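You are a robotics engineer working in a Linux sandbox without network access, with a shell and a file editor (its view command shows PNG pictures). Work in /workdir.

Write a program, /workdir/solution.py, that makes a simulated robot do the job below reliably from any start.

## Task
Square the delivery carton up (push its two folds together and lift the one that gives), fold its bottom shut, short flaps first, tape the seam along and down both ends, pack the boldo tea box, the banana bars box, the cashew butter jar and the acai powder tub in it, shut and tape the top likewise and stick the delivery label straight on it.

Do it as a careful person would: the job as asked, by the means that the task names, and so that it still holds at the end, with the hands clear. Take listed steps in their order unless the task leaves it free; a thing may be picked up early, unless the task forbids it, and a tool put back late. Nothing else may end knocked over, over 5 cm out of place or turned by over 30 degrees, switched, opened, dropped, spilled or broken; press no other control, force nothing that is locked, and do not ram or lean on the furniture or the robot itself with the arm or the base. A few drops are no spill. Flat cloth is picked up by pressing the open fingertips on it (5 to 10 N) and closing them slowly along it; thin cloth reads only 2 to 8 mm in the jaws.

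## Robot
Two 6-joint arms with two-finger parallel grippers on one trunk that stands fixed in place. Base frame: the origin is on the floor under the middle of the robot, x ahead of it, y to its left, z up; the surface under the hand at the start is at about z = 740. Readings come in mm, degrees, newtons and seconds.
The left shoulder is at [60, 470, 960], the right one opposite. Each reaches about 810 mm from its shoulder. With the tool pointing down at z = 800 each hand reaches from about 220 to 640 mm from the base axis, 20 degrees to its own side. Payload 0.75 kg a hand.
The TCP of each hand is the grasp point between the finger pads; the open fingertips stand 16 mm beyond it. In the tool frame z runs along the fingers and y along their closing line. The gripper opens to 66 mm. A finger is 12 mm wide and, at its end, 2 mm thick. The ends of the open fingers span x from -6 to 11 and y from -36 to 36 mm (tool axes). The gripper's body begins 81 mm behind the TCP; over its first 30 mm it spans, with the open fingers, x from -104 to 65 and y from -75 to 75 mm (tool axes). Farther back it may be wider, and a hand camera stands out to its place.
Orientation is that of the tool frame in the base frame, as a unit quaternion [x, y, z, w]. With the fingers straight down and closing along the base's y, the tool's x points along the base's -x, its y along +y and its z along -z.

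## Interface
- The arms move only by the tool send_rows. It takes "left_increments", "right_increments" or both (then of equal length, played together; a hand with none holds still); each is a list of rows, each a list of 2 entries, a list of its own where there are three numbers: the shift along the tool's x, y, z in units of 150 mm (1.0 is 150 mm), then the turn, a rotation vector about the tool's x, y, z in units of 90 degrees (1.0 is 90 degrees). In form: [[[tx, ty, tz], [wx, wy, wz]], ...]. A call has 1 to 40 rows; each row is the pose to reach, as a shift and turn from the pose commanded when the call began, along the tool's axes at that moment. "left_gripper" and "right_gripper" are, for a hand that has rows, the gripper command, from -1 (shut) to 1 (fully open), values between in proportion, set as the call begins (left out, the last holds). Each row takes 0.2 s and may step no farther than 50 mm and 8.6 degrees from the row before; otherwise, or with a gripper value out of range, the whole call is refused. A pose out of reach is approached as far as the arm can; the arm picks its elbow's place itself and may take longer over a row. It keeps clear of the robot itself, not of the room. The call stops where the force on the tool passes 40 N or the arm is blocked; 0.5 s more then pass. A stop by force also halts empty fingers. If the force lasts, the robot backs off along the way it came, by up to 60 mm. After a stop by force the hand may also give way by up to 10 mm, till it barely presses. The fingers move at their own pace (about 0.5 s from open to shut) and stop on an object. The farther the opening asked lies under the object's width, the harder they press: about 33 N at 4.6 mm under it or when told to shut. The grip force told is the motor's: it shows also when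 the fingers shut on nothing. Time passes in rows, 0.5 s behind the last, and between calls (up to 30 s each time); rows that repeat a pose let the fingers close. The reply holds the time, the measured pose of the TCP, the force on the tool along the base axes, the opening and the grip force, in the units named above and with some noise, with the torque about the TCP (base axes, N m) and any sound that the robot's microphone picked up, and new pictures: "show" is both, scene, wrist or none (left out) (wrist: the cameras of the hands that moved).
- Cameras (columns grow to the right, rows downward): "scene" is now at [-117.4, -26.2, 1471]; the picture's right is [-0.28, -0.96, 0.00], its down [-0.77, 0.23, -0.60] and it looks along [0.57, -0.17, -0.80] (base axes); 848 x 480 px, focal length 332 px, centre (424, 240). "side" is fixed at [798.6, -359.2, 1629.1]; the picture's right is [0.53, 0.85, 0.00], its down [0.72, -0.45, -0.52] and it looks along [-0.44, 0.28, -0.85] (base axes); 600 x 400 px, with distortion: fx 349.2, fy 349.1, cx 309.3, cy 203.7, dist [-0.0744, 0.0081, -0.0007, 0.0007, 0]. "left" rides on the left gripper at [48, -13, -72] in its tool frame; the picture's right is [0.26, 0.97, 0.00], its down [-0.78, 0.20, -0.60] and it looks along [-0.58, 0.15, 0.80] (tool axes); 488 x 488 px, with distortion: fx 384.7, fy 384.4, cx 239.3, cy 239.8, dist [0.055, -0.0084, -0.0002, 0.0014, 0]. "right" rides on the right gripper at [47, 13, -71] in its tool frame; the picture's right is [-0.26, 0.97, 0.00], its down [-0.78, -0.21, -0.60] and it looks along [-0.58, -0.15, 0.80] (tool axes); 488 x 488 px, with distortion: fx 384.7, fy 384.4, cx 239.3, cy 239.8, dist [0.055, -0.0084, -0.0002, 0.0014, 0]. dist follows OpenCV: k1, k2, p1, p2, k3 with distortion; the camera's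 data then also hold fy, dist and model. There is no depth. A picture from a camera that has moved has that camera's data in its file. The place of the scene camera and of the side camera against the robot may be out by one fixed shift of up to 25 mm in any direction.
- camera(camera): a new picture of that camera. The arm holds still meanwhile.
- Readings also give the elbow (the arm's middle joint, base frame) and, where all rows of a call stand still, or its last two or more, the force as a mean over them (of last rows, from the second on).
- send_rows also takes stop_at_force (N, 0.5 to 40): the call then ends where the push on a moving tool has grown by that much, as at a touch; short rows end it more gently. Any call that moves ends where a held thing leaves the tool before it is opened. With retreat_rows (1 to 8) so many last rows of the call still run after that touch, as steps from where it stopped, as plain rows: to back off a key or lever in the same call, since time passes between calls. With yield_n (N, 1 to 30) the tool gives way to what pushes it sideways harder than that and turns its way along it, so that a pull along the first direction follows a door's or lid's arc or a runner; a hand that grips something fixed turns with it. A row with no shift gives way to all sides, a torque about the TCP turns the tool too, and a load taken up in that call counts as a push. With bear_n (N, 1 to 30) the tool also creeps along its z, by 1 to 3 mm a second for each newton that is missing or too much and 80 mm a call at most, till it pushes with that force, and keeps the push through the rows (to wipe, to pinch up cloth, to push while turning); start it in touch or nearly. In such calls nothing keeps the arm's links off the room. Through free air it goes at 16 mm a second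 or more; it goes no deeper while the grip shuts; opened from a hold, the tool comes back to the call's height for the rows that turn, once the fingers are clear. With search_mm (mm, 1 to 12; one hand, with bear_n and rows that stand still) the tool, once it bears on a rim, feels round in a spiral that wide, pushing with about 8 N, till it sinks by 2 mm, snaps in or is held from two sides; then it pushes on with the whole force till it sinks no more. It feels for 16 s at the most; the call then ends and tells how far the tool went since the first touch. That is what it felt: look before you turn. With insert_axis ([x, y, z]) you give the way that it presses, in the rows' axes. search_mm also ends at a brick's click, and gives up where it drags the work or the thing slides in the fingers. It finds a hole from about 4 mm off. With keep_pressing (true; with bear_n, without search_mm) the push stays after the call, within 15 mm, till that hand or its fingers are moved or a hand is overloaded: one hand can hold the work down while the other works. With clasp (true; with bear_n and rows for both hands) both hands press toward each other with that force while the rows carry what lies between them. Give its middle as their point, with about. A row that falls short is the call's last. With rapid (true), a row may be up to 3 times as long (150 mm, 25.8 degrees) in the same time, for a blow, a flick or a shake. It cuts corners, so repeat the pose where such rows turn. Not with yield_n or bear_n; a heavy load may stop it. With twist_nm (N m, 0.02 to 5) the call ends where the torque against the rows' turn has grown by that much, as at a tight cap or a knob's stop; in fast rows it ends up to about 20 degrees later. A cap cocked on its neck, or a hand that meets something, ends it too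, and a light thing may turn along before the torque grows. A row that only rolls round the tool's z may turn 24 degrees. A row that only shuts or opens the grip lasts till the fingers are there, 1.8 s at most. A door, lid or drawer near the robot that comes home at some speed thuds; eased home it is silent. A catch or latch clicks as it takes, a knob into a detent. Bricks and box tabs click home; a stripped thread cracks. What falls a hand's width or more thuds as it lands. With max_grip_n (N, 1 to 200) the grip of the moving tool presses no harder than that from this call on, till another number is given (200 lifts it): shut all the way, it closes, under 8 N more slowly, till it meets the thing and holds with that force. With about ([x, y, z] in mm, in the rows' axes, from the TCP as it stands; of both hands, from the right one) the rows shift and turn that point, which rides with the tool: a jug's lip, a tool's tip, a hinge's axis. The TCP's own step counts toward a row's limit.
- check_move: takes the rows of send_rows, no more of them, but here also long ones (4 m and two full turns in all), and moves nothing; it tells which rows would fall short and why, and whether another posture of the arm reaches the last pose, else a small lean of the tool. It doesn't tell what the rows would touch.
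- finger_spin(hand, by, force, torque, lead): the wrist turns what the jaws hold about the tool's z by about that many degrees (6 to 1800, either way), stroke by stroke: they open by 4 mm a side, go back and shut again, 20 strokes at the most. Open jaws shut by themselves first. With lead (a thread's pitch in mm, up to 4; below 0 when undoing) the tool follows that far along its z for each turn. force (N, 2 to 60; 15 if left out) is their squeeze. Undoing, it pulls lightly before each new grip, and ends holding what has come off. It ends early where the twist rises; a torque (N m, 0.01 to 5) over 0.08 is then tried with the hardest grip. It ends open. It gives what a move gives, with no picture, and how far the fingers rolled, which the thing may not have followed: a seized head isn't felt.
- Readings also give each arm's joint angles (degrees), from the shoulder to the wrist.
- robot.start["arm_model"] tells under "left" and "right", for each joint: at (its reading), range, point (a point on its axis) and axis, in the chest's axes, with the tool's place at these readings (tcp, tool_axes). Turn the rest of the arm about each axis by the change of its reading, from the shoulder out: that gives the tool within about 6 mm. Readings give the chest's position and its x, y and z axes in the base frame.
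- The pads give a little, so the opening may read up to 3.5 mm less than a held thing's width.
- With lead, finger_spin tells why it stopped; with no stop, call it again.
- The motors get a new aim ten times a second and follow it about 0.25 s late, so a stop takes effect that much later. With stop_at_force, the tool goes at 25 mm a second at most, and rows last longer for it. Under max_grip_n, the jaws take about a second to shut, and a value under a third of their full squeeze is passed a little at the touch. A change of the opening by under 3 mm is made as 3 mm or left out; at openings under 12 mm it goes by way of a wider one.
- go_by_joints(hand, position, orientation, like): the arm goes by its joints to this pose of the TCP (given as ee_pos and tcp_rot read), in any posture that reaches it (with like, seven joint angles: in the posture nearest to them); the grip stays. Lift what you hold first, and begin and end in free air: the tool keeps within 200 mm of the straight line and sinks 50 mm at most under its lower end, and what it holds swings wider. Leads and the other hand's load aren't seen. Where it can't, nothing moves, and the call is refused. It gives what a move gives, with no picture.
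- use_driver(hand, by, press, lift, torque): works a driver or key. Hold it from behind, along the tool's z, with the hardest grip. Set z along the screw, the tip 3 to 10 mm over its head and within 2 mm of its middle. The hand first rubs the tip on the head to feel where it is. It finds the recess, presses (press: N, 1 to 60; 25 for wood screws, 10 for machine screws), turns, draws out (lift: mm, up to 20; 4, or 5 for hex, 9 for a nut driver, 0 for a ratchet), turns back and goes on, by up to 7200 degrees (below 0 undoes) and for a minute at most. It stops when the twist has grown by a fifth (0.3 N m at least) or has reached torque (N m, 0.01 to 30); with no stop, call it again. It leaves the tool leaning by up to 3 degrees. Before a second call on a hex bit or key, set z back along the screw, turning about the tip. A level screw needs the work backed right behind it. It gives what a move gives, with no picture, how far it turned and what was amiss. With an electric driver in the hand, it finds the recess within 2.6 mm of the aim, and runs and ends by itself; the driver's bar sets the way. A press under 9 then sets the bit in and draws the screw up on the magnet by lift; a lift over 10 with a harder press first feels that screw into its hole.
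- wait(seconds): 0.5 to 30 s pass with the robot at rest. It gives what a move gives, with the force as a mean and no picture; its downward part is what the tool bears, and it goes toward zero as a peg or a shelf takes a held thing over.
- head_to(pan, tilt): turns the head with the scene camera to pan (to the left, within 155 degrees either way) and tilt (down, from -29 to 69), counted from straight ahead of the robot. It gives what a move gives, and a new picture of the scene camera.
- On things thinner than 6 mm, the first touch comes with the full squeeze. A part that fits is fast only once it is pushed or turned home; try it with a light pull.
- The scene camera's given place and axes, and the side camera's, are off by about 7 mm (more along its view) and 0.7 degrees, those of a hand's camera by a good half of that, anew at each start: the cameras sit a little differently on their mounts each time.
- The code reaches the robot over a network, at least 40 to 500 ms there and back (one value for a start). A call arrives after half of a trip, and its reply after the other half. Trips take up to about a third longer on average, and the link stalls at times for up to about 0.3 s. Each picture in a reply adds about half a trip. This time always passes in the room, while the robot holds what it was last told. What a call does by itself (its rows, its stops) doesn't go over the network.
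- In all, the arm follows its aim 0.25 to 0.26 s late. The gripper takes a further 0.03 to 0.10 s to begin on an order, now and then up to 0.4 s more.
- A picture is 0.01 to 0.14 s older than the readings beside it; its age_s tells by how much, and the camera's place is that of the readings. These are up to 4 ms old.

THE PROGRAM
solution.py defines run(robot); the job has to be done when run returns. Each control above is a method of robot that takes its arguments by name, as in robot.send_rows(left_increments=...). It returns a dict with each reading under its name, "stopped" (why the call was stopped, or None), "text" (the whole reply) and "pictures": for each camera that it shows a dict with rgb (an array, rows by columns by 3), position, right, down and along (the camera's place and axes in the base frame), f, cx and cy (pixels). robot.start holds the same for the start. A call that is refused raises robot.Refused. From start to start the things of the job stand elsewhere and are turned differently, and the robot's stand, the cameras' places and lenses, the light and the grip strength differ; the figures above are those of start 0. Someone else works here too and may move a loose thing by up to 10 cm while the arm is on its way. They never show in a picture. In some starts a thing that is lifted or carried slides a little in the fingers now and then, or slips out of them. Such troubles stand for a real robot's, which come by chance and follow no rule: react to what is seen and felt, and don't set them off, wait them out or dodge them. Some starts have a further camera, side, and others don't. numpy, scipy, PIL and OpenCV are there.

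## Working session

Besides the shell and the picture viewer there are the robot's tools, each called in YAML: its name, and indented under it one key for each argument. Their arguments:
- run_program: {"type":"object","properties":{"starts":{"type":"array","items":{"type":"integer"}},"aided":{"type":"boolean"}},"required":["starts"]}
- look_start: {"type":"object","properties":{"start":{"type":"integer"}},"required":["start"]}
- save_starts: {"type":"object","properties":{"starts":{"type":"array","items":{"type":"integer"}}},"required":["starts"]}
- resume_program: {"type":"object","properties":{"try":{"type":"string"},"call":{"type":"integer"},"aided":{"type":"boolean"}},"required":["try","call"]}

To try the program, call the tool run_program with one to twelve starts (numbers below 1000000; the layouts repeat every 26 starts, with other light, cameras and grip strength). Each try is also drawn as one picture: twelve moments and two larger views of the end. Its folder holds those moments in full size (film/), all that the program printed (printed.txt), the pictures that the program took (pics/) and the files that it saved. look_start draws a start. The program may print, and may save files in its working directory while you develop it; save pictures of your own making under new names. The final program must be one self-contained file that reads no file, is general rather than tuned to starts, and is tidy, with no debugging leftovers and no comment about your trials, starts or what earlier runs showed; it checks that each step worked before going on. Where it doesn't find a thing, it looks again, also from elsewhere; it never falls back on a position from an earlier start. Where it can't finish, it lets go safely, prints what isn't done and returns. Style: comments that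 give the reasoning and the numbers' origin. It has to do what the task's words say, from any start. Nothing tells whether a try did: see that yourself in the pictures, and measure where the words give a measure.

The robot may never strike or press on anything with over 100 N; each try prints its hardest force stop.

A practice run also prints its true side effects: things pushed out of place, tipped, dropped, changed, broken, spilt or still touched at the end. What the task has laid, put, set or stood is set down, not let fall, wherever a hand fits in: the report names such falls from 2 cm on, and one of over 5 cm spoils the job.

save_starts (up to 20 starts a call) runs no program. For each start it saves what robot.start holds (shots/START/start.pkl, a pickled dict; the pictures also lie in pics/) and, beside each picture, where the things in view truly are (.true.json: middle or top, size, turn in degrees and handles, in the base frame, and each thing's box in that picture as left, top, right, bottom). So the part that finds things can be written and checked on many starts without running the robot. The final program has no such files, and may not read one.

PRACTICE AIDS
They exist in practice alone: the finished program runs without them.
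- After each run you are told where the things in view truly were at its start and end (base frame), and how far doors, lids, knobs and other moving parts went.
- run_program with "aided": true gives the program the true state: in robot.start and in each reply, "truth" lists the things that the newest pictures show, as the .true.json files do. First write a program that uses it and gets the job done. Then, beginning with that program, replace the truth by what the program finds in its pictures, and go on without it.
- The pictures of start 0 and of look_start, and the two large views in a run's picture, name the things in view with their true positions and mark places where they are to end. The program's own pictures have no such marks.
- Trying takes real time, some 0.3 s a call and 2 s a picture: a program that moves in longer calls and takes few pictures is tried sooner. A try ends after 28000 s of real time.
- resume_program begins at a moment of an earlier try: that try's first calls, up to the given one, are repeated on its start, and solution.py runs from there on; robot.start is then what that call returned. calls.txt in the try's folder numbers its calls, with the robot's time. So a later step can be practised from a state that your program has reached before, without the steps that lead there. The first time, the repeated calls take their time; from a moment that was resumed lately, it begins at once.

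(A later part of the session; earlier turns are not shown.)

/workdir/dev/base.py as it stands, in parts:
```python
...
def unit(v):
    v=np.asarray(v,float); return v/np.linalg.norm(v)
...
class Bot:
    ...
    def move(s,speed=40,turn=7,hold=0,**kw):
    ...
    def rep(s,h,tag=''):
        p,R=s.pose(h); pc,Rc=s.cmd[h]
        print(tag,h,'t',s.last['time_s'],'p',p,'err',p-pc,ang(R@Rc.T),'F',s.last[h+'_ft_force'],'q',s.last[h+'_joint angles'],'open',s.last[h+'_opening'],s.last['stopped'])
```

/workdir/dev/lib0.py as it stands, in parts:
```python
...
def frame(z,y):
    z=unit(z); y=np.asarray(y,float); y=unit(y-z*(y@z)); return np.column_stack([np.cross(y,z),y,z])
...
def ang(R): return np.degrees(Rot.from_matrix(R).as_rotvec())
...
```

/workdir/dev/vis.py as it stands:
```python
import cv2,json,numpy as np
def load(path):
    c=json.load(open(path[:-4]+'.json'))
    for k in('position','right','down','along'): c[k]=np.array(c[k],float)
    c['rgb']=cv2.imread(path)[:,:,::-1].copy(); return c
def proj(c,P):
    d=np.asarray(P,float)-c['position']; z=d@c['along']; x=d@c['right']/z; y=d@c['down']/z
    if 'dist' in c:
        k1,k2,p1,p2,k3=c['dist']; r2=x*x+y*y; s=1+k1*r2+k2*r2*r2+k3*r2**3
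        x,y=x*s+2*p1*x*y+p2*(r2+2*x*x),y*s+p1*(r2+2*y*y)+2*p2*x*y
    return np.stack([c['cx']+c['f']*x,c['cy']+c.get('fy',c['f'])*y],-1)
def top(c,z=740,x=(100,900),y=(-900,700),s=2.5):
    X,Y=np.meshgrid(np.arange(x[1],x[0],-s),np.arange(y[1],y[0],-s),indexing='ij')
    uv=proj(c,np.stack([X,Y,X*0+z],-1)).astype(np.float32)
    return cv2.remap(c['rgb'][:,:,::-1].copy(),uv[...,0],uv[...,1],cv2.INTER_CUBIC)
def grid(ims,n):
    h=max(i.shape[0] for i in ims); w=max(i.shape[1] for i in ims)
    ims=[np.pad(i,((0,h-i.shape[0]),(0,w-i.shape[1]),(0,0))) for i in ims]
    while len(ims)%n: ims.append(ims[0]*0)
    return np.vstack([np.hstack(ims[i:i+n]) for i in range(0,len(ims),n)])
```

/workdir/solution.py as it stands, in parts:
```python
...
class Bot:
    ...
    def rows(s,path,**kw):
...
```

View /workdir/v/a.png

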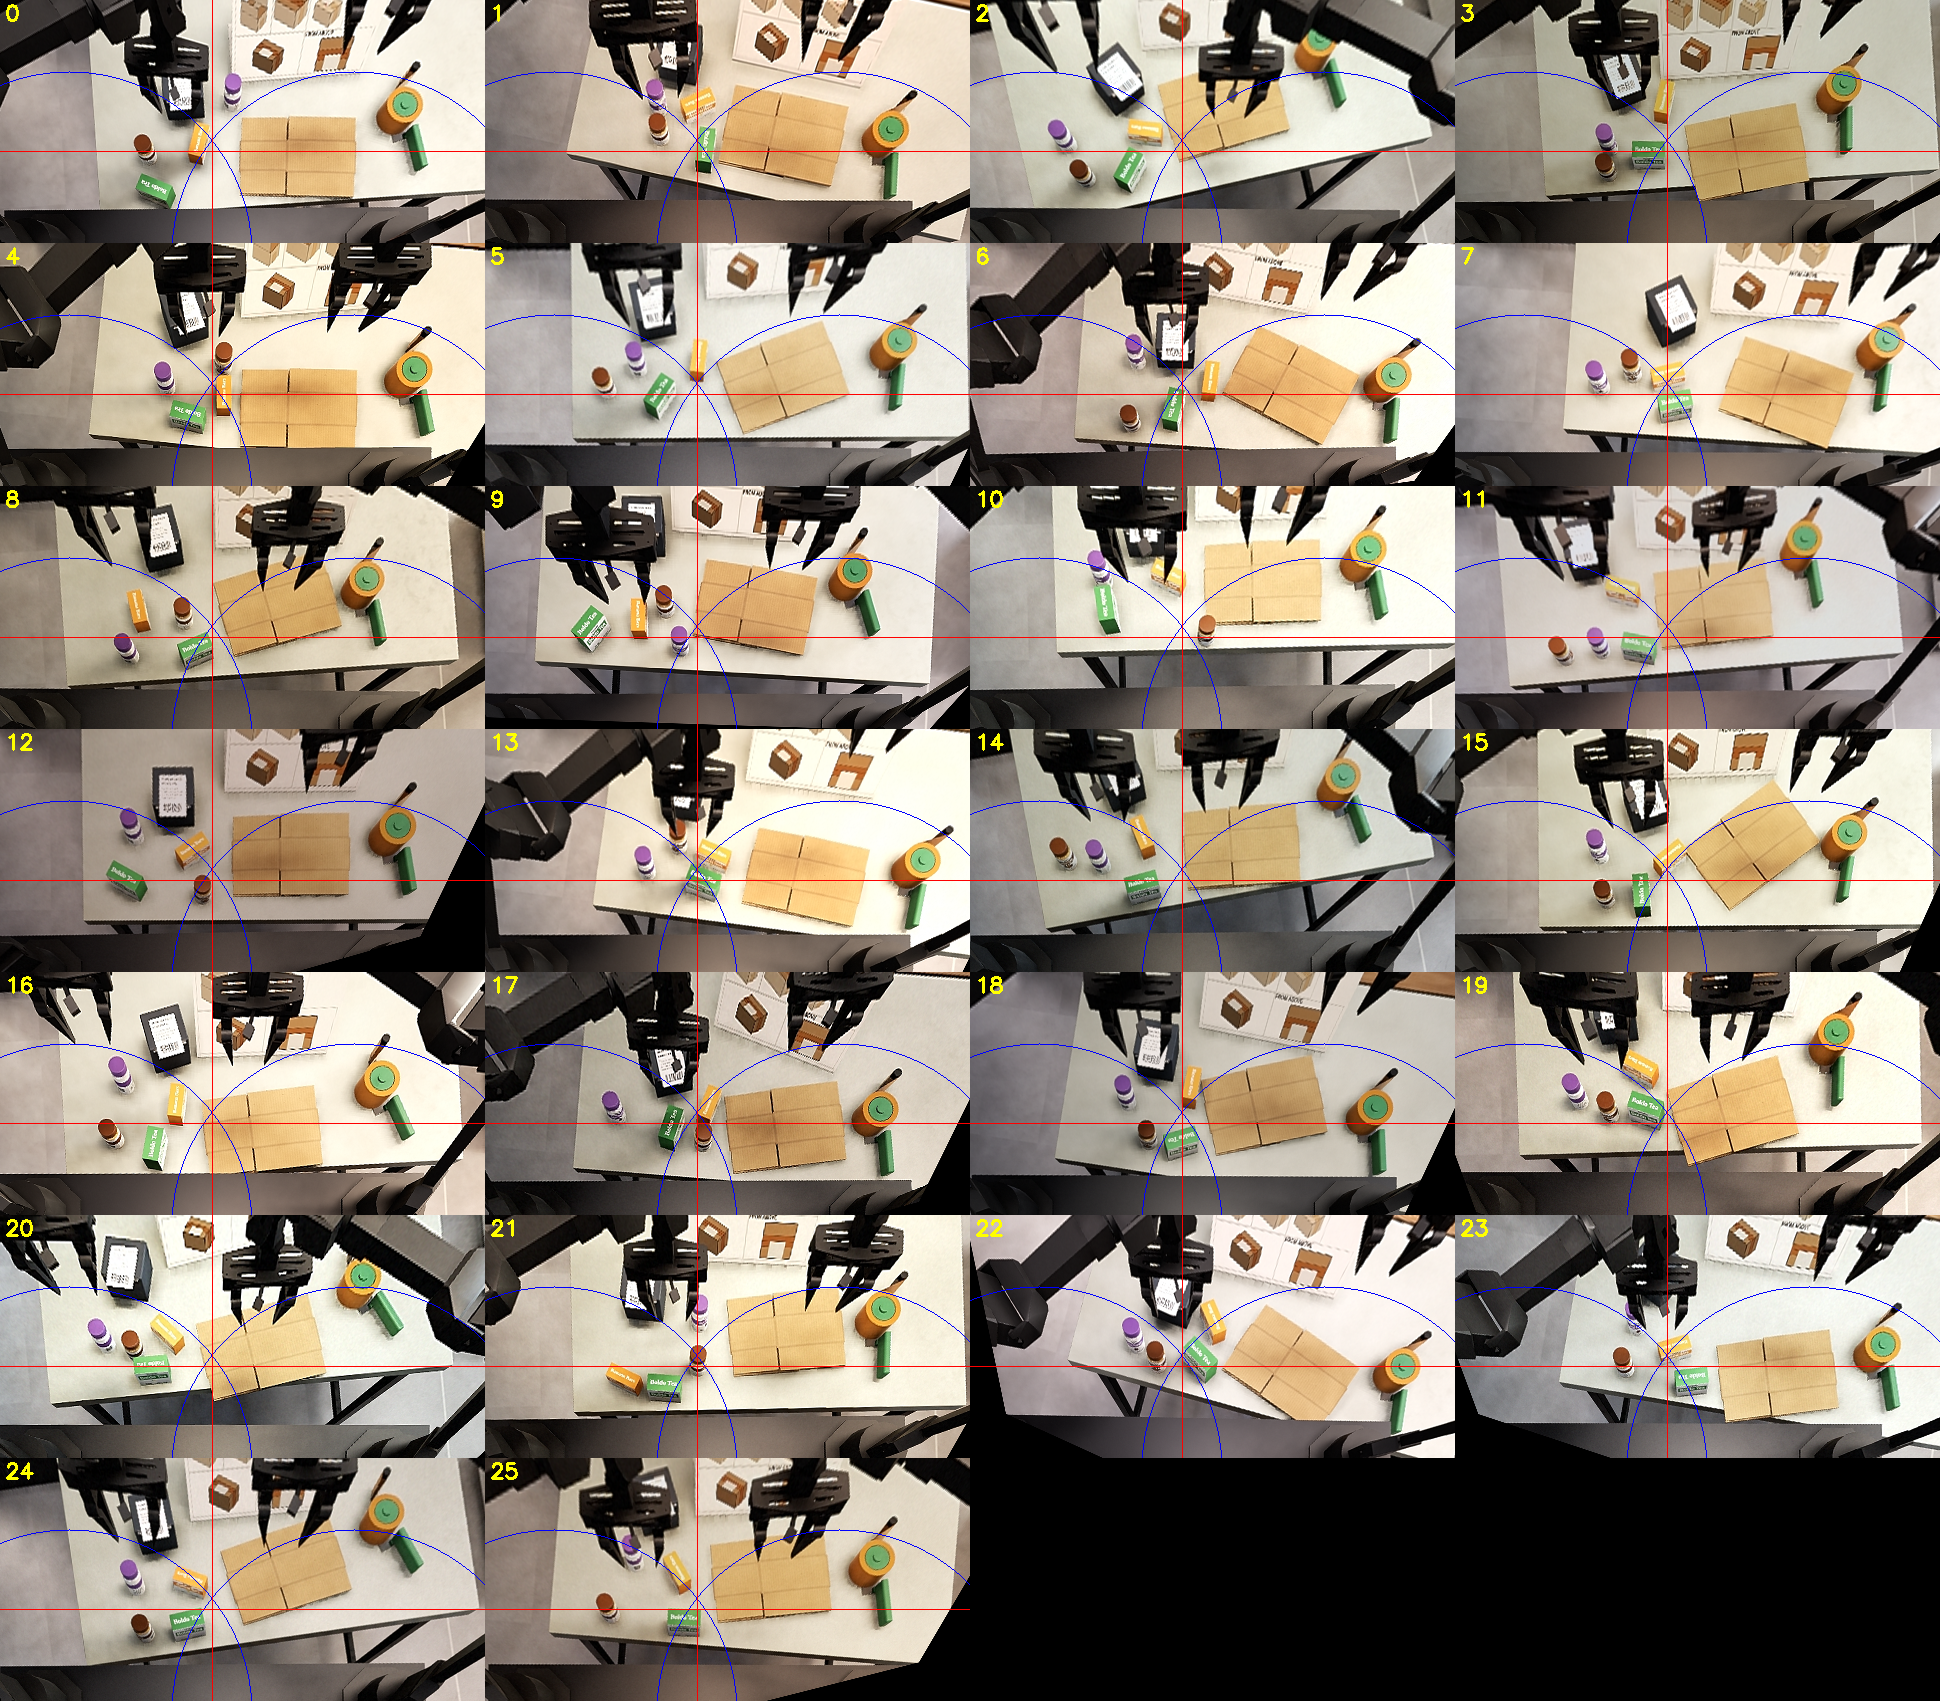

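```bash
cd /workdir
cat > dev/kin.py <<'EOF'
SHOULDER={'left':np.array([60,470,960.]),'right':np.array([60,-470,960.])}
SIGN={'left':np.array([-1,1,1,-1,1,-1.]),'right':np.ones(6)}
UPPER=np.hypot(60,300); BEND=np.degrees(np.arctan2(60,300)); FORE=300.; HAND=199.7
QLO=np.array([-175,-104,2,-175,-105,-175.]); QHI=np.array([175,70,178,175,126,175.])
def Rx(a): c,s=np.cos(np.radians(a)),np.sin(np.radians(a)); return np.array([[1,0,0],[0,c,-s],[0,s,c]])
def Ry(a): c,s=np.cos(np.radians(a)),np.sin(np.radians(a)); return np.array([[c,0,s],[0,1,0],[-s,0,c]])
def Rz(a): c,s=np.cos(np.radians(a)),np.sin(np.radians(a)); return np.array([[c,-s,0],[s,c,0],[0,0,1]])
TOOL=np.array([[0,0,1],[0,1,0],[-1,0,0.]])
def chain(h,q):
    q=np.asarray(q,float)*SIGN[h]
    A=Rz(q[0]); B=A@Ry(q[1]); E=SHOULDER[h]+B@[60,0,300]
    C=B@Ry(q[2]-90); W=E+C[:,0]*FORE
    D=C@Rx(q[3]); F=D@Ry(q[4]); G=F@Rx(q[5])
    axes=np.array([A[:,2],A[:,1],A[:,1],C[:,0],D[:,1],F[:,0]])*SIGN[h][:,None]
    pts=np.array([SHOULDER[h],SHOULDER[h],E,W,W,W])
    return W+G[:,0]*HAND,G@TOOL,axes,pts
def fk(h,q): return chain(h,q)[:2]
def ik(h,p,R,near=None):
    """all postures; or the one nearest to near (None if out of reach)"""
    d=np.asarray(p)-R[:,2]*HAND-SHOULDER[h]; L=np.linalg.norm(d)
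    if L>UPPER+FORE-1 or L<80: return None if near is not None else []
    az=np.degrees(np.arctan2(d[1],d[0]))
    a=np.degrees(np.arctan2(np.hypot(d[0],d[1]),d[2])-np.arccos((UPPER**2+L*L-FORE**2)/(2*UPPER*L)))
    e=180-np.degrees(np.arccos((UPPER**2+FORE**2-L*L)/(2*UPPER*FORE)))
    q2=a-BEND; q3=e+BEND
    M=(Rz(az)@Ry(q2+q3-90)).T@R@TOOL.T
    out=[]
    for s in(1,-1):
        q5=s*np.degrees(np.arccos(np.clip(M[0,0],-1,1)))
        q4=np.degrees(np.arctan2(s*M[1,0],-s*M[2,0])); q6=np.degrees(np.arctan2(s*M[0,1],s*M[0,2]))
        out.append(np.array([az,q2,q3,q4,q5,q6])*SIGN[h])
    if near is None: return [q for q in out if np.all(q>=QLO) and np.all(q<=QHI)]
    near=np.asarray(near,float)
    out=[near+(q-near+180)%360-180 for q in out]
    return min(out,key=lambda q:np.abs(q-near).sum())
def six(q): return np.delete(np.array(q,float),2)
EOF
cat dev/base.py dev/kin.py > dev/lib0.py; python3 -c "
exec(open('dev/lib0.py').read())
for s in (0,7,12):
  d=pickle.load(open(f'shots/{s}/start.pkl','rb'))
  for h in('left','right'):
    q=six(d[h+'_joint angles']); p,R=fk(h,q); Rm=Rot.from_quat(d[h+'_tcp_rot']).as_matrix()
    print(p-d[h+'_ee_pos'],ang(R@Rm.T),ik(h,d[h+'_ee_pos'],Rm,q)-q)
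print(fk('right',[13.5, 35.8, 96.7, -61.9, 54.3, 114.4]),frame([0.3,-0.6,-0.6],[0.8,0.5,0]))
print(fk('left',[45.5, 27.2, 88.6, -5.5, 43.5, 47.3])[0])
"
```

```text
[ 0.  -0.2 -0.2] [ 0.   0.1 -0.1] [-0.  -0.1  0.1 -0.  -0.1  0.1]
[ 0.3  0.3 -0.5] [-0.1  0.  -0. ] [-0.1 -0.1  0.1  0.1 -0.  -0.1]
[-0.1  0.2  0.1] [-0.   0.1 -0.1] [ 0.  -0.   0.1 -0.  -0.1  0.2]
[0.8 0.3 0.2] [-0.1 -0.   0.1] [-0.1 -0.2  0.2  0.1 -0.1  0. ]
[ 0.1  0.4 -0.1] [-0.  -0.   0.1] [ 0.  -0.1  0.1 -0.  -0.  -0. ]
[ 0.5  0.8 -0. ] [-0.1  0.   0.1] [-0.1 -0.2  0.3  0.  -0.1 -0. ]
(array([ 559.8, -497.1,  830.5]), array([[-0.4,  0.9,  0.3],
       [ 0.6,  0.5, -0.7],
       [-0.7, -0. , -0.7]])) [[-0.4  0.9  0.3]
 [ 0.6  0.5 -0.7]
 [-0.7 -0.  -0.7]]
[441.9 100.2 882.6]
```

```bash
cd /workdir; cat > dev/dbg.py <<'EOF'
def tsum(r,tag=''):
    T={t['name'].replace('delivery carton','C').strip():t for t in r.get('truth') or []}
    s=tag+' t=%.0f '%r['time_s']
    if 'C inside' in T: s+='in%s y%s '%(T['C inside']['top'],T['C inside']['yaw'])
    if 'C' in T: s+='C%s y%s tilt%s '%(T['C']['centre'],T['C']['yaw'],T['C']['tilt'])
    for w in('left','right','back'):
        if 'C %s wall'%w in T: s+='%sW=%d '%(w[0],T['C %s wall'%w]['now'])
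    for e in('bottom','top'):
        s+=e[0].upper()+':'+','.join(w[0]+(str(int(T['C %s %s flap'%(w,e)]['now'])) if 'C %s %s flap'%(w,e) in T else '?') for w in('left','right','front','back'))+' '
    print(s); return T
EOF
cat > dev/e2.py <<'EOF'
def run(robot):
    b=Bot(robot)
    C=np.array([383.5,-189.3,740]); e=unit([-0.035,-0.999,0]); Z=np.array([0,0,1.])
    def lean(d,t): 
        z=d*np.sin(np.radians(t))-Z*np.cos(np.radians(t)); return z
    RL=frame(lean(e,42),[0,1,0]); RR=frame(lean(-e,42),[0,1,0])
    L=lambda s,z:(C+e*s+Z*z-RL[:,2]*16,RL); R=lambda s,z:(C+e*s+Z*z-RR[:,2]*16,RR)
    print(ik('left',*L(-120,0)),ik('right',*R(270,0)))
    b.move(left=L(-125,120),right=R(278,120),left_gripper=-1,right_gripper=-1)
    b.move(left=L(-125,25),right=R(278,25),show='both'); b.rep('left'); b.rep('right')
    for z in(10,4,0,-4,-8):
        b.move(left=L(-125,z),right=R(278,z),speed=5); b.rep('left',z); b.rep('right',z)
    b.move(left=L(-110,-6),right=R(260,-6),speed=5,show='both'); b.rep('left'); b.rep('right'); tsum(b.last)
    b.move(left=L(-104,-6),right=R(254,-4),speed=3,show='both'); b.rep('left'); b.rep('right'); tsum(b.last)
    for a in(5,10,20,35,50,70,90,105):
        r=140; b.move(left=L(-104,-6),right=R(110+r*np.cos(np.radians(a)),r*np.sin(np.radians(a))),speed=8,show='scene'); b.rep('left'); b.rep('right'); tsum(b.last,str(a))
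    b.move(left=L(-150,30),right=R(220,160),speed=10,show='scene'); tsum(b.last)
    robot.wait(seconds=10); tsum(robot.camera(camera='side'))
EOF
cat > mk.sh <<'EOF'
#!/bin/sh
cd /workdir; cat dev/base.py dev/kin.py dev/dbg.py "$@" > solution.py
EOF
chmod +x mk.sh; ./mk.sh dev/e2.py
cat > sh.py <<'EOF'
#!/usr/bin/env python3
"""sh.py pattern [cols] [scale] [crop x0,y0,x1,y1] : montage of the last run's pictures -> v/a.png"""
import sys,glob,os,cv2,numpy as np
sys.path.insert(0,'/workdir/dev'); from vis import grid
run=os.environ.get('RUN') or sorted(glob.glob('/workdir/runs/*'),key=os.path.getmtime)[-1]
fs=[]
for p in sys.argv[1].split(','): fs+=sorted(glob.glob(f'{run}/pics/{p}.png'))
n=int(sys.argv[2]) if len(sys.argv)>2 else 4; k=float(sys.argv[3]) if len(sys.argv)>3 else 1
ims=[]
for f in fs:
    a=cv2.imread(f)
    if len(sys.argv)>4 and ('scene' in f or 'side' in f): x0,y0,x1,y1=map(int,sys.argv[4].split(',')); a=a[y0:y1,x0:x1]
    if 'left' in f or 'right' in f: a=a[::-1,::-1]
    a=cv2.resize(a,None,fx=k,fy=k,interpolation=cv2.INTER_CUBIC if k>1 else cv2.INTER_AREA)
    cv2.putText(a,os.path.basename(f)[:-4],(4,14),0,.5,(255,0,255),1); ims.append(a)
cv2.imwrite('/workdir/v/a.png',grid(ims,min(n,len(ims)))); print(run,len(ims))
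EOF
chmod +x sh.py; cat > pr.sh <<'EOF'
#!/bin/sh
cat $(ls -td /workdir/runs/* | head -1)/printed.txt
EOF
chmod +x pr.sh
```

```text
(no output)
```

run_program:
  starts: [0]
  aided: true

```text
start 0: the program crashed; ended at 39 s after 20 calls; force stops 0; side effects: ord bars is still touched; picture: runs/004_start0/film.png
truly, at the start (base frame, mm): boldo tea box middle [259.0, 185.0, 770.0], turned 67.0 degrees; delivery carton inside top [339.0, -188.0, 818.0], turned -92.0 degrees; banana bars box middle [415.0, 50.0, 761.0], turned -15.0 degrees; cashew butter jar middle [389.0, 217.0, 773.0], turned 52.0 degrees; acai powder tub middle [558.0, -55.0, 777.0], turned 93.0 degrees; delivery label middle [535.0, 95.0, 815.0], turned -87.0 degrees; label feeder middle [561.0, 96.0, 777.0], turned -87.0 degrees; delivery carton back wall middle [379.0, -339.0, 751.0], turned to 178.0 degrees (shut 90.0, open 0.0); delivery carton back top flap middle [467.0, -342.0, 751.0], turned to 0.0 degrees (shut 90.0, open 0.0); delivery carton back bottom flap middle [290.0, -336.0, 751.0], turned to 0.0 degrees (shut 90.0, open 0.0); delivery carton left bottom flap middle [300.0, -152.0, 748.0], turned to 0.0 degrees (shut 90.0, open 0.0); delivery carton left wall middle [385.0, -154.0, 748.0], turned to 2.0 degrees (shut 90.0, open 0.0); delivery carton front top flap middle [472.0, -193.0, 742.0], turned to 0.0 degrees (shut 90.0, open 0.0); delivery carton front bottom flap middle [295.0, -187.0, 742.0], turned to 0.0 degrees (shut 90.0, open 0.0); delivery carton left top flap middle [470.0, -157.0, 748.0], turned to 0.0 degrees (shut 90.0, open 0.0); leaflet middle [736.0, -259.0, 873.0], turned -87.0 degrees
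truly, at the end (base frame, mm): delivery carton middle [383.0, -177.0, 742.0], turned -93.0 degrees; boldo tea box middle [259.0, 185.0, 770.0], turned 67.0 degrees; delivery carton inside top [339.0, -175.0, 819.0], turned -93.0 degrees; banana bars box middle [412.0, 72.0, 761.0], turned -14.0 degrees; cashew butter jar middle [389.0, 217.0, 773.0], turned 52.0 degrees; acai powder tub middle [558.0, -55.0, 777.0], turned 93.0 degrees; delivery label middle [535.0, 95.0, 815.0], turned -87.0 degrees; delivery carton left wall middle [385.0, -142.0, 748.0], turned to 2.0 degrees (shut 90.0, open 0.0); delivery carton left bottom flap middle [300.0, -138.0, 748.0], turned to 0.0 degrees (shut 90.0, open 0.0); delivery carton left top flap middle [470.0, -146.0, 748.0], turned to 0.0 degrees (shut 90.0, open 0.0); delivery carton front bottom flap middle [294.0, -173.0, 742.0], turned to -0.0 degrees (shut 90.0, open 0.0); delivery carton right wall middle [375.0, -362.0, 744.0], turned to 2.0 degrees (shut 90.0, open 0.0); delivery carton front top flap middle [472.0, -181.0, 742.0], turned to -0.0 degrees (shut 90.0, open 0.0); delivery carton back wall middle [376.0, -327.0, 751.0], turned to 178.0 degrees (shut 90.0, open 0.0); delivery carton right top flap middle [460.0, -366.0, 744.0], turned to -0.0 degrees (shut 90.0, open 0.0); delivery carton back top flap middle [465.0, -331.0, 751.0], turned to 0.0 degrees (shut 90.0, open 0.0)
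truly, parts that move: delivery carton back wall turns from 90 (shut) to 0 (open) degrees: 178 at the start, 178 to 178 on the way, 178 at the end; delivery carton back top flap turns from 90 (shut) to 0 (open) degrees: 0 at the start, 0 to 0 on the way, 0 at the end; delivery carton back bottom flap turns from 90 (shut) to 0 (open) degrees: 0 at the start, 0 to 0 on the way, 0 at the end; delivery carton left bottom flap turns from 90 (shut) to 0 (open) degrees: 0 at the start, 0 to 0 on the way, 0 at the end; delivery carton left wall turns from 90 (shut) to 0 (open) degrees: 2 at the start, 2 to 2 on the way, 2 at the end; delivery carton front top flap turns from 90 (shut) to 0 (open) degrees: 0 at the start, 0 to 0 on the way, -0 at the end; delivery carton front bottom flap turns from 90 (shut) to 0 (open) degrees: 0 at the start, 0 to 0 on the way, -0 at the end; delivery carton left top flap turns from 90 (shut) to 0 (open) degrees: 0 at the start, 0 to 0 on the way, 0 at the end
35 t=17 in[339.0, -175.0, 819.0] y-93.0 C[383.0, -177.0, 742.0] y-93.0 tilt0 lW=2 rW=2 bW=178 B:l0,r?,f0,b0 T:l0,r?,f0,b0 
 left t 18.6 p [406.4 -79.6 782.3] err [18.9 -4.9 36.4] [-2.8 -1.2  1.9] F [-5.5, 9.9, 26.7] q [50.0, 55.0, 0.0, 67.1, 55.1, 32.7, 10.8] open 0.0 None
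 right t 18.6 p [ 377.1 -400.7  856.1] err [ 1.  -0.8 -3. ] [ 0.3  0.1 -0.1] F [8.0, -1.5, -6.1] q [-11.8, 14.0, 0.0, 127.0, 50.0, 59.9, -46.6] open 0.0 None
50 t=19 in[339.0, -175.0, 819.0] y-93.0 C[383.0, -177.0, 742.0] y-93.0 tilt0 lW=2 rW=2 bW=178 B:l0,r?,f0,b0 T:l0,r?,f0,b0 
 left t 20.7 p [406.2 -79.8 782.3] err [18.7 -5.1 36.4] [-2.8 -1.2  1.9] F [-5.1, 8.5, 25.7] q [50.0, 55.0, 0.0, 67.1, 55.1, 32.7, 10.7] open 0.0 None
 right t 20.7 p [ 376.6 -358.1  879.9] err [-1.  -0.3 -3.5] [0.3 0.5 0.2] F [6.1, -0.7, -3.9] q [-4.1, 9.6, 0.0, 127.1, 51.6, 59.0, -38.8] open 0.0 None
70 t=21 in[339.0, -175.0, 819.0] y-93.0 C[383.0, -177.0, 742.0] y-93.0 tilt0 lW=2 rW=2 bW=178 B:l0,r?,f0,b0 T:l0,r?,f0,b0 
 left t 22.8 p [406.1 -80.  782.4] err [18.6 -5.3 36.5] [-2.9 -1.3  1.7] F [-3.9, 9.3, 26.0] q [50.0, 55.0, 0.0, 67.1, 55.1, 32.7, 10.6] open 0.0 None
 right t 22.8 p [ 374.9 -309.2  885.5] err [-4.4  0.7 -6.4] [-0.1  1.1  0.2] F [-0.5, -1.7, -6.4] q [5.0, 8.7, 0.0, 126.7, 54.3, 55.0, -32.4] open 0.0 None
90 t=23 in[339.0, -175.0, 819.0] y-93.0 C[383.0, -177.0, 742.0] y-93.0 tilt0 lW=2 rW=2 bW=178 B:l0,r?,f0,b0 T:l0,r?,f0,b0 
 left t 24.5 p [406.  -80.2 782.4] err [18.5 -5.5 36.5] [-2.9 -1.4  1.6] F [-4.3, 7.8, 25.1] q [50.0, 55.0, 0.0, 67.1, 55.1, 32.7, 10.6] open 0.0 None
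 right t 24.5 p [ 377.3 -274.6  888.2] err [-3.2 -0.9  1.1] [0.  0.  0.2] F [-7.3, -2.0, 1.6] q [11.1, 8.9, 0.0, 125.6, 56.9, 51.1, -29.5] open 0.0 None
105 t=24 in[339.0, -175.0, 819.0] y-93.0 C[383.0, -177.0, 742.0] y-93.0 tilt0 lW=2 rW=2 bW=178 B:l0,r?,f0,b0 T:l0,r?,f0,b0 
 t=28 in[339.0, -175.0, 819.0] y-93.0 C[383.0, -177.0, 742.0] y-93.0 tilt0 lW=2 rW=2 bW=178 B:l0,r?,f0,b0 T:l0,r?,f0,b0 
Traceback (most recent call last):
  File "solution.py", line 104, in run
    robot.wait(seconds=10); tsum(robot.camera(camera='side'))
                            ~~~~^^^^^^^^^^^^^^^^^^^^^^^^^^^^^
  File "solution.py", line 79, in tsum
    s=tag+' t=%.0f '%r['time_s']
                     ~^^^^^^^^^^
KeyError: 'time_s'
```

```bash
cd /workdir; ./pr.sh | cut -c1-150 | head -32; ./sh.py '*scene' 4 1.2 260,120,600,330
```

```text
[array([49.9, 54.7, 73.1, 57.8, 32. ,  5.4]), array([  49.9,   54.7,   73.1, -122.2,  -32. , -174.6])] [array([-23.3,  33.9, 122.6,  50.2,  54.2, -65.
 left t 3.4 p [387.6 -54.1 778.8] err [-0.7 -0.4  1.9] [ 0.   0.  -0.3] F [-5.8, 7.1, 4.1] q [49.5, 50.9, 0.0, 74.8, 55.1, 33.8, 8.2] open 0.0 None
 right t 3.4 p [ 377.  -475.6  778.7] err [3.6 2.2 1.8] [ 0.4 -0.4  0. ] F [-1.4, 0.2, 4.4] q [-24.3, 29.8, 0.0, 122.2, 47.8, 57.8, -62.3] open 0.0 No
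10 left t 4.8 p [391.7 -58.4 779.5] err [ 3.4 -4.7 17.6] [-1.1 -0.   0.6] F [-9.3, 10.2, 17.4] q [49.5, 51.5, 0.0, 74.1, 57.0, 33.1, 7.1] open 0.0 Non
10 right t 4.8 p [ 374.6 -474.4  764. ] err [1.2 3.4 2.1] [ 0.5 -0.2  0.1] F [-4.7, 1.0, 5.3] q [-24.2, 32.3, 0.0, 122.2, 48.8, 56.3, -64.4] open 0.0 
4 left t 5.9 p [393.6 -60.4 780.4] err [ 5.3 -6.7 24.5] [-1.8 -0.2  0.9] F [-9.3, 11.8, 23.3] q [49.4, 51.7, 0.0, 73.8, 58.1, 32.8, 6.2] open 0.0 None
4 right t 5.9 p [ 373.6 -473.7  759.2] err [0.2 4.1 3.3] [ 0.6 -0.2 -0. ] F [-5.6, 1.9, 4.6] q [-24.2, 33.1, 0.0, 122.2, 49.2, 55.9, -65.0] open 0.0 N
0 left t 6.7 p [394.8 -61.3 780.9] err [ 6.5 -7.6 29. ] [-2.2 -0.2  1. ] F [-9.4, 12.8, 26.4] q [49.4, 51.8, 0.0, 73.7, 58.5, 32.6, 6.0] open 0.0 None
0 right t 6.7 p [ 373.2 -473.6  755.3] err [-0.2  4.2  3.4] [ 0.6 -0.2 -0. ] F [-4.9, 1.8, 4.7] q [-24.2, 33.8, 0.0, 122.2, 49.6, 55.4, -65.6] open 0.
-4 left t 7.6 p [395.7 -62.4 781.6] err [ 7.4 -8.7 33.7] [-2.4 -0.3  1.2] F [-9.5, 13.3, 29.4] q [49.3, 51.9, 0.0, 73.6, 59.1, 32.5, 5.6] open 0.0 Non
-4 right t 7.6 p [ 373.6 -473.8  751. ] err [0.2 4.  3.1] [ 0.6 -0.2 -0. ] F [-5.8, 2.5, 5.2] q [-24.2, 34.6, 0.0, 122.0, 49.9, 55.0, -66.1] open 0.0 
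-8 left t 8.4 p [397.2 -63.8 781.8] err [  8.9 -10.1  37.9] [-2.7 -0.5  1.3] F [-11.3, 14.7, 32.3] q [49.3, 52.2, 0.0, 73.1, 59.5, 32.4, 5.3] open 0.0
-8 right t 8.4 p [ 373.9 -474.   750.5] err [0.5 3.8 6.6] [ 0.9 -0.1 -0.2] F [-10.3, 1.0, 17.1] q [-24.4, 34.8, 0.0, 121.9, 50.1, 55.2, -66.2] open 0.
 left t 9.8 p [404.1 -73.4 781.8] err [16.4 -4.7 35.9] [-2.7 -1.   1.9] F [-10.8, 16.5, 28.6] q [49.7, 54.0, 0.0, 69.3, 56.5, 32.4, 9.1] open 0.0 None
 right t 9.8 p [ 373.8 -473.8  750.5] err [ -0.2 -14.    4.6] [ 0.5 -0.2 -1.4] F [-8.0, -16.4, 19.1] q [-24.4, 34.4, 0.0, 122.7, 51.2, 54.3, -66.3] op
 t=10 in[339.0, -188.0, 818.0] y-92.0 C[384.0, -190.0, 742.0] y-92.0 tilt0 lW=2 rW=2 bW=178 B:l0,r?,f0,b? T:l0,r?,f0,b0 
 left t 11.2 p [406.6 -78.3 782. ] err [19.1 -3.6 36.1] [-2.7 -1.   2.2] F [-11.6, 16.7, 28.5] q [49.9, 54.8, 0.0, 67.4, 55.1, 32.7, 11.0] open 0.0 No
 right t 11.2 p [ 379.3 -465.5  751.1] err [  5.1 -11.7   3.2] [ 0.3 -0.9 -2. ] F [-1.5, -9.7, 9.9] q [-22.8, 34.0, 0.0, 123.1, 53.2, 53.0, -66.4] ope
 t=11 in[339.0, -188.0, 818.0] y-92.0 C[384.0, -190.0, 742.0] y-92.0 tilt0 lW=2 rW=2 bW=178 B:l0,r?,f0,b? T:l0,r?,f0,b0 
 left t 12.6 p [406.7 -78.8 782.2] err [19.2 -4.1 36.3] [-2.7 -1.   2.2] F [-8.3, 14.2, 28.3] q [49.9, 54.9, 0.0, 67.3, 55.1, 32.7, 11.1] open 0.0 Non
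 right t 12.6 p [ 376.2 -446.9  760.1] err [ 1.8  2.4 -4. ] [ 0.5  0.1 -0.4] F [6.6, -2.3, -8.3] q [-19.8, 32.2, 0.0, 124.2, 53.2, 53.6, -64.2] open 0
5 t=13 in[339.0, -175.0, 819.0] y-93.0 C[383.0, -177.0, 742.0] y-93.0 tilt0 lW=2 rW=2 bW=178 B:l0,r?,f0,b0 T:l0,r?,f0,b0 
 left t 13.7 p [406.9 -79.1 782.3] err [19.4 -4.4 36.4] [-2.8 -1.1  2.2] F [-7.3, 12.8, 27.0] q [49.9, 54.9, 0.0, 67.2, 55.1, 32.7, 11.1] open 0.0 Non
 right t 13.7 p [ 376.7 -445.8  773.5] err [ 2.3  1.9 -2.7] [ 0.5  0.1 -0.3] F [6.6, -2.9, -8.6] q [-19.6, 29.7, 0.0, 124.6, 52.1, 54.8, -62.1] open 0
10 t=14 in[339.0, -175.0, 819.0] y-93.0 C[383.0, -177.0, 742.0] y-93.0 tilt0 lW=2 rW=2 bW=178 B:l0,r?,f0,b0 T:l0,r?,f0,b0 
 left t 15.2 p [406.9 -79.3 782.3] err [19.4 -4.6 36.4] [-2.8 -1.   2.1] F [-5.8, 11.4, 27.0] q [49.9, 55.0, 0.0, 67.2, 55.1, 32.7, 11.0] open 0.0 Non
 right t 15.2 p [ 377.  -440.1  795.9] err [ 2.3  1.3 -3.9] [ 0.5  0.1 -0.3] F [7.1, -2.1, -7.9] q [-18.6, 25.5, 0.0, 125.3, 50.9, 56.6, -58.6] open 0
20 t=15 in[339.0, -175.0, 819.0] y-93.0 C[383.0, -177.0, 742.0] y-93.0 tilt0 lW=2 rW=2 bW=178 B:l0,r?,f0,b0 T:l0,r?,f0,b0 
 left t 16.9 p [406.8 -79.5 782.4] err [19.3 -4.8 36.5] [-2.8 -1.2  2. ] F [-5.6, 10.3, 25.5] q [49.9, 55.0, 0.0, 67.1, 55.1, 32.7, 10.9] open 0.0 Non
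 right t 16.9 p [ 378.5 -424.4  829. ] err [ 3.2  0.1 -3.2] [ 0.5  0.1 -0.3] F [7.3, -2.7, -6.8] q [-15.9, 19.3, 0.0, 126.1, 50.0, 58.9, -52.5] open 0
35 t=17 in[339.0, -175.0, 819.0] y-93.0 C[383.0, -177.0, 742.0] y-93.0 tilt0 lW=2 rW=2 bW=178 B:l0,r?,f0,b0 T:l0,r?,f0,b0 
 left t 18.6 p [406.4 -79.6 782.3] err [18.9 -4.9 36.4] [-2.8 -1.2  1.9] F [-5.5, 9.9, 26.7] q [50.0, 55.0, 0.0, 67.1, 55.1, 32.7, 10.8] open 0.0 None
/workdir/runs/004_start0 13
```

View /workdir/v/a.png

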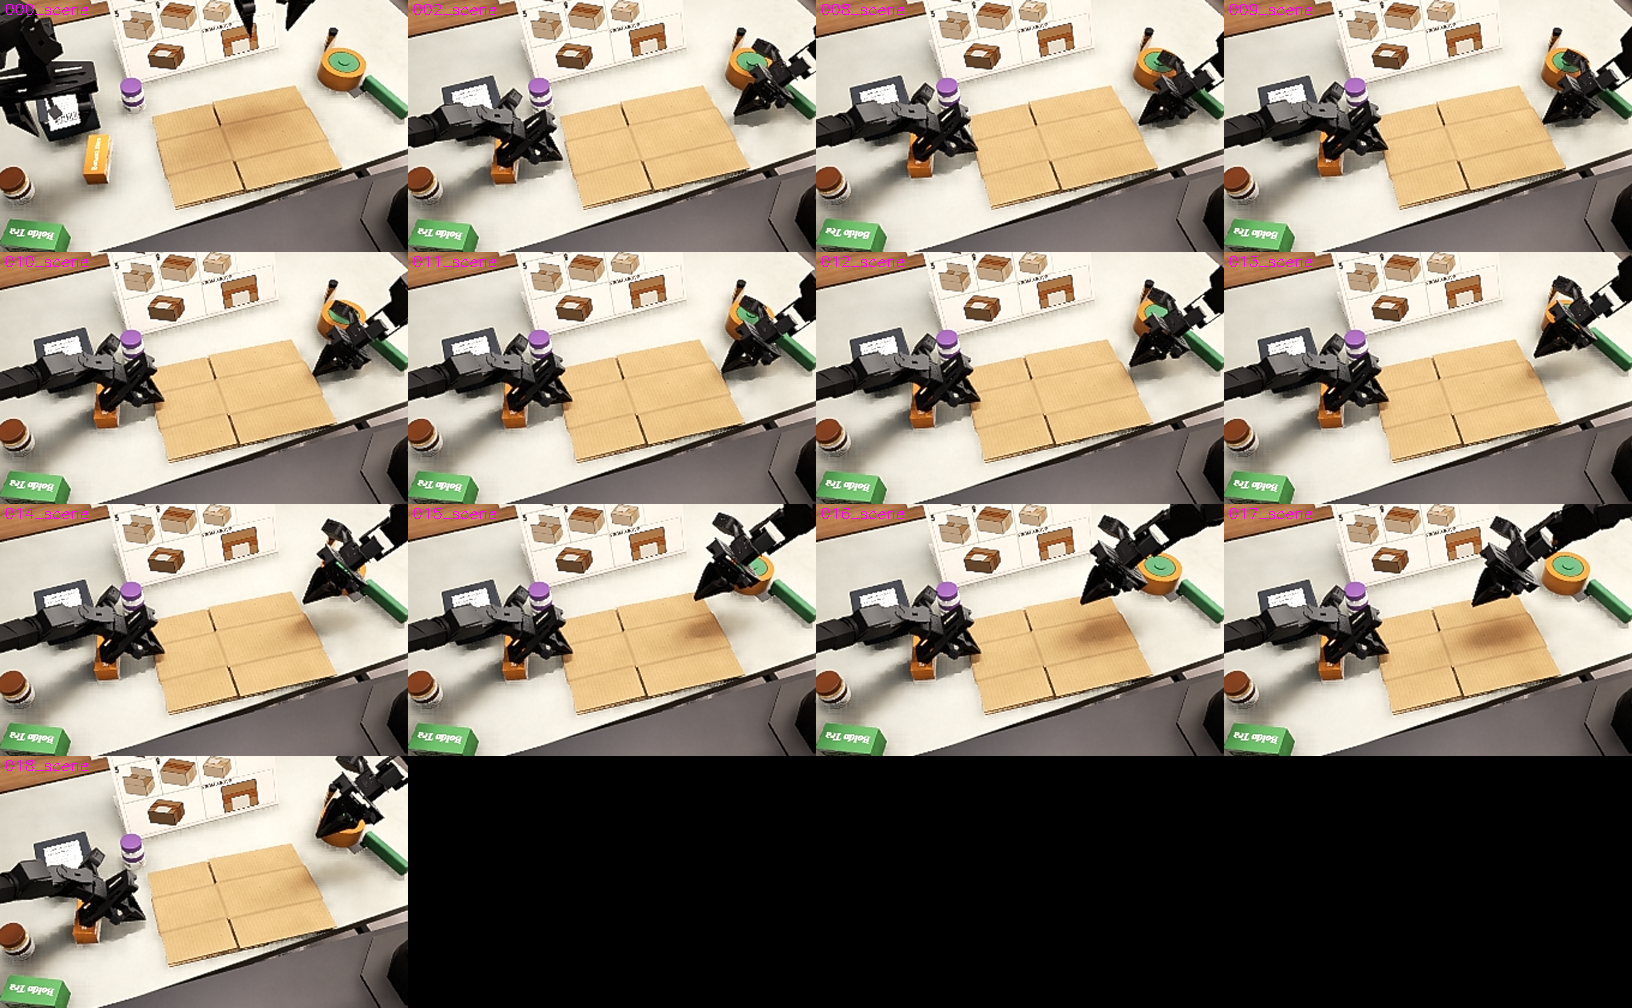

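```bash
cd /workdir
sed -i "s/s=tag+' t=%.0f '%r\['time_s'\]/s=tag+' '/" dev/dbg.py
cat > dev/e3.py <<'EOF'
def jmove(b,h,q,**kw):
    q0=ik(h,*b.cmd[h],six(b.last[h+'_joint angles']))
    for n in range(1,200):
        P=[fk(h,q0+(q-q0)*t) for t in np.arange(n+1)/n]
        if all(np.linalg.norm(a[0]-c[0])<45 and np.linalg.norm(ang(a[1].T@c[1]))<8 for a,c in zip(P,P[1:])): break
    return b.rows({h:P[1:]+[P[-1]]},**kw)
def run(robot):
    b=Bot(robot); rng=np.random.default_rng(1); log=[]
    CAM=unit([-0.58,-0.15,0.8])
    for h,o in(('right','left'),('left','right')):
        sg=1 if h=='left' else -1
        jmove(b,o,np.array([0,0,80,0,90,0.]))
        n=0
        while n<45:
            p=np.array([rng.uniform(300,520),sg*rng.uniform(-60,450),rng.uniform(900,1050)])
            tgt=np.array([rng.uniform(450,750),rng.uniform(-300,100),rng.uniform(740,850)])
            A=frame(tgt-p,[0,1,0])@Rz(rng.uniform(-90,90))
            R=A@Ry(35)
            if R[2,2]>0.0: continue
            q0=six(b.last[h+'_joint angles'])
            Q=ik(h,p,R)
            if not Q: continue
            q=min(Q,key=lambda q:np.abs(q-q0).sum())
            if abs(q[4])<12 or abs(q[3])>150 or abs(q[5])>160: continue
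            if min(fk(h,q0+(q-q0)*t)[0][2] for t in np.linspace(0,1,15))<880 or max(fk(h,q0+(q-q0)*t)[0][0] for t in np.linspace(0,1,15))>560: continue
            r=jmove(b,h,q,show='wrist'); n+=1
            log.append((h,q,r))
            print(h,n,q,six(r[h+'_joint angles'])-q,r['stopped'])
    pickle.dump(log,open('cal.pkl','wb'))
EOF
./mk.sh dev/e3.py
```

```text
(no output)
```

run_program:
  starts: [0]

```text
start 0: the simulator could not run this start; take another
```

```bash
cd /workdir; ./pr.sh | awk 'NR%4==0' | cut -c1-150; ls $(ls -td runs/* | head -1)
```

```text
right 4 [-21.6   6.8 116.8  42.7  97.3 -59.2] [ 0.2 -0.1 -0.5  0.1 -0.  -0. ] None
right 8 [ 13.9   8.9  85.1  -0.4  71.4 -44.8] [-0.  -0.   0.   0.3  0.3  0. ] None
right 12 [ -1.6  19.1  84.6  43.8  91.6 -43.5] [-0.2 -0.1  0.2 -0.3  0.1  0.4] None
right 16 [ 6.8 18.2 92.3 58.9 65.5 49.2] [-0.2  0.   0.2 -0.2  0.3 -0.4] None
right 20 [ 22.8  10.  123.7  77.5  45.7 -11.9] [-0.1  0.8 -0.7 -0.6  0.2  0.3] None
right 24 [ 24.3  -0.5 112.6  67.1  43.3  12.2] [ 0.  -0.2  0.4 -0.4  0.4  0. ] None
right 28 [ 50.6  30.   87.4 -52.9  56.9  13.8] [ 0.1 -0.2  0.1  0.1  0.5 -0.5] None
right 32 [ 69.2   5.6 108.6 132.1 -43.4 -28.9] [ 0.  -0.1  0.  -1.1 -0.1  0.9] None
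right 36 [ 12.2  24.9  85.8  30.1  68.3 -43.4] [-0.1 -0.   0.1  0.2 -0.1  0.2] None
right 40 [ 17.3   7.4 114.6  56.1  64.5 -27.3] [-0.  -0.5  0.3 -0.5 -0.3  0.2] None
right 44 [ 11.5  14.7 130.6 104.4  56.  -39.1] [ 0.3  0.8 -0.5 -0.1  0.1  0.1] None
left 3 [43.9  7.  97.2 36.9 62.6 -2. ] [-11.6   5.9  -4.5  -8.6  -2.9  15.3] None
left 7 [ 30.3   0.3 115.9  38.6  38.7 -37.4] [ -9.3   2.6  -0.3 -18.4  -3.5  25.2] None
pics
printed.txt
solution.py
```

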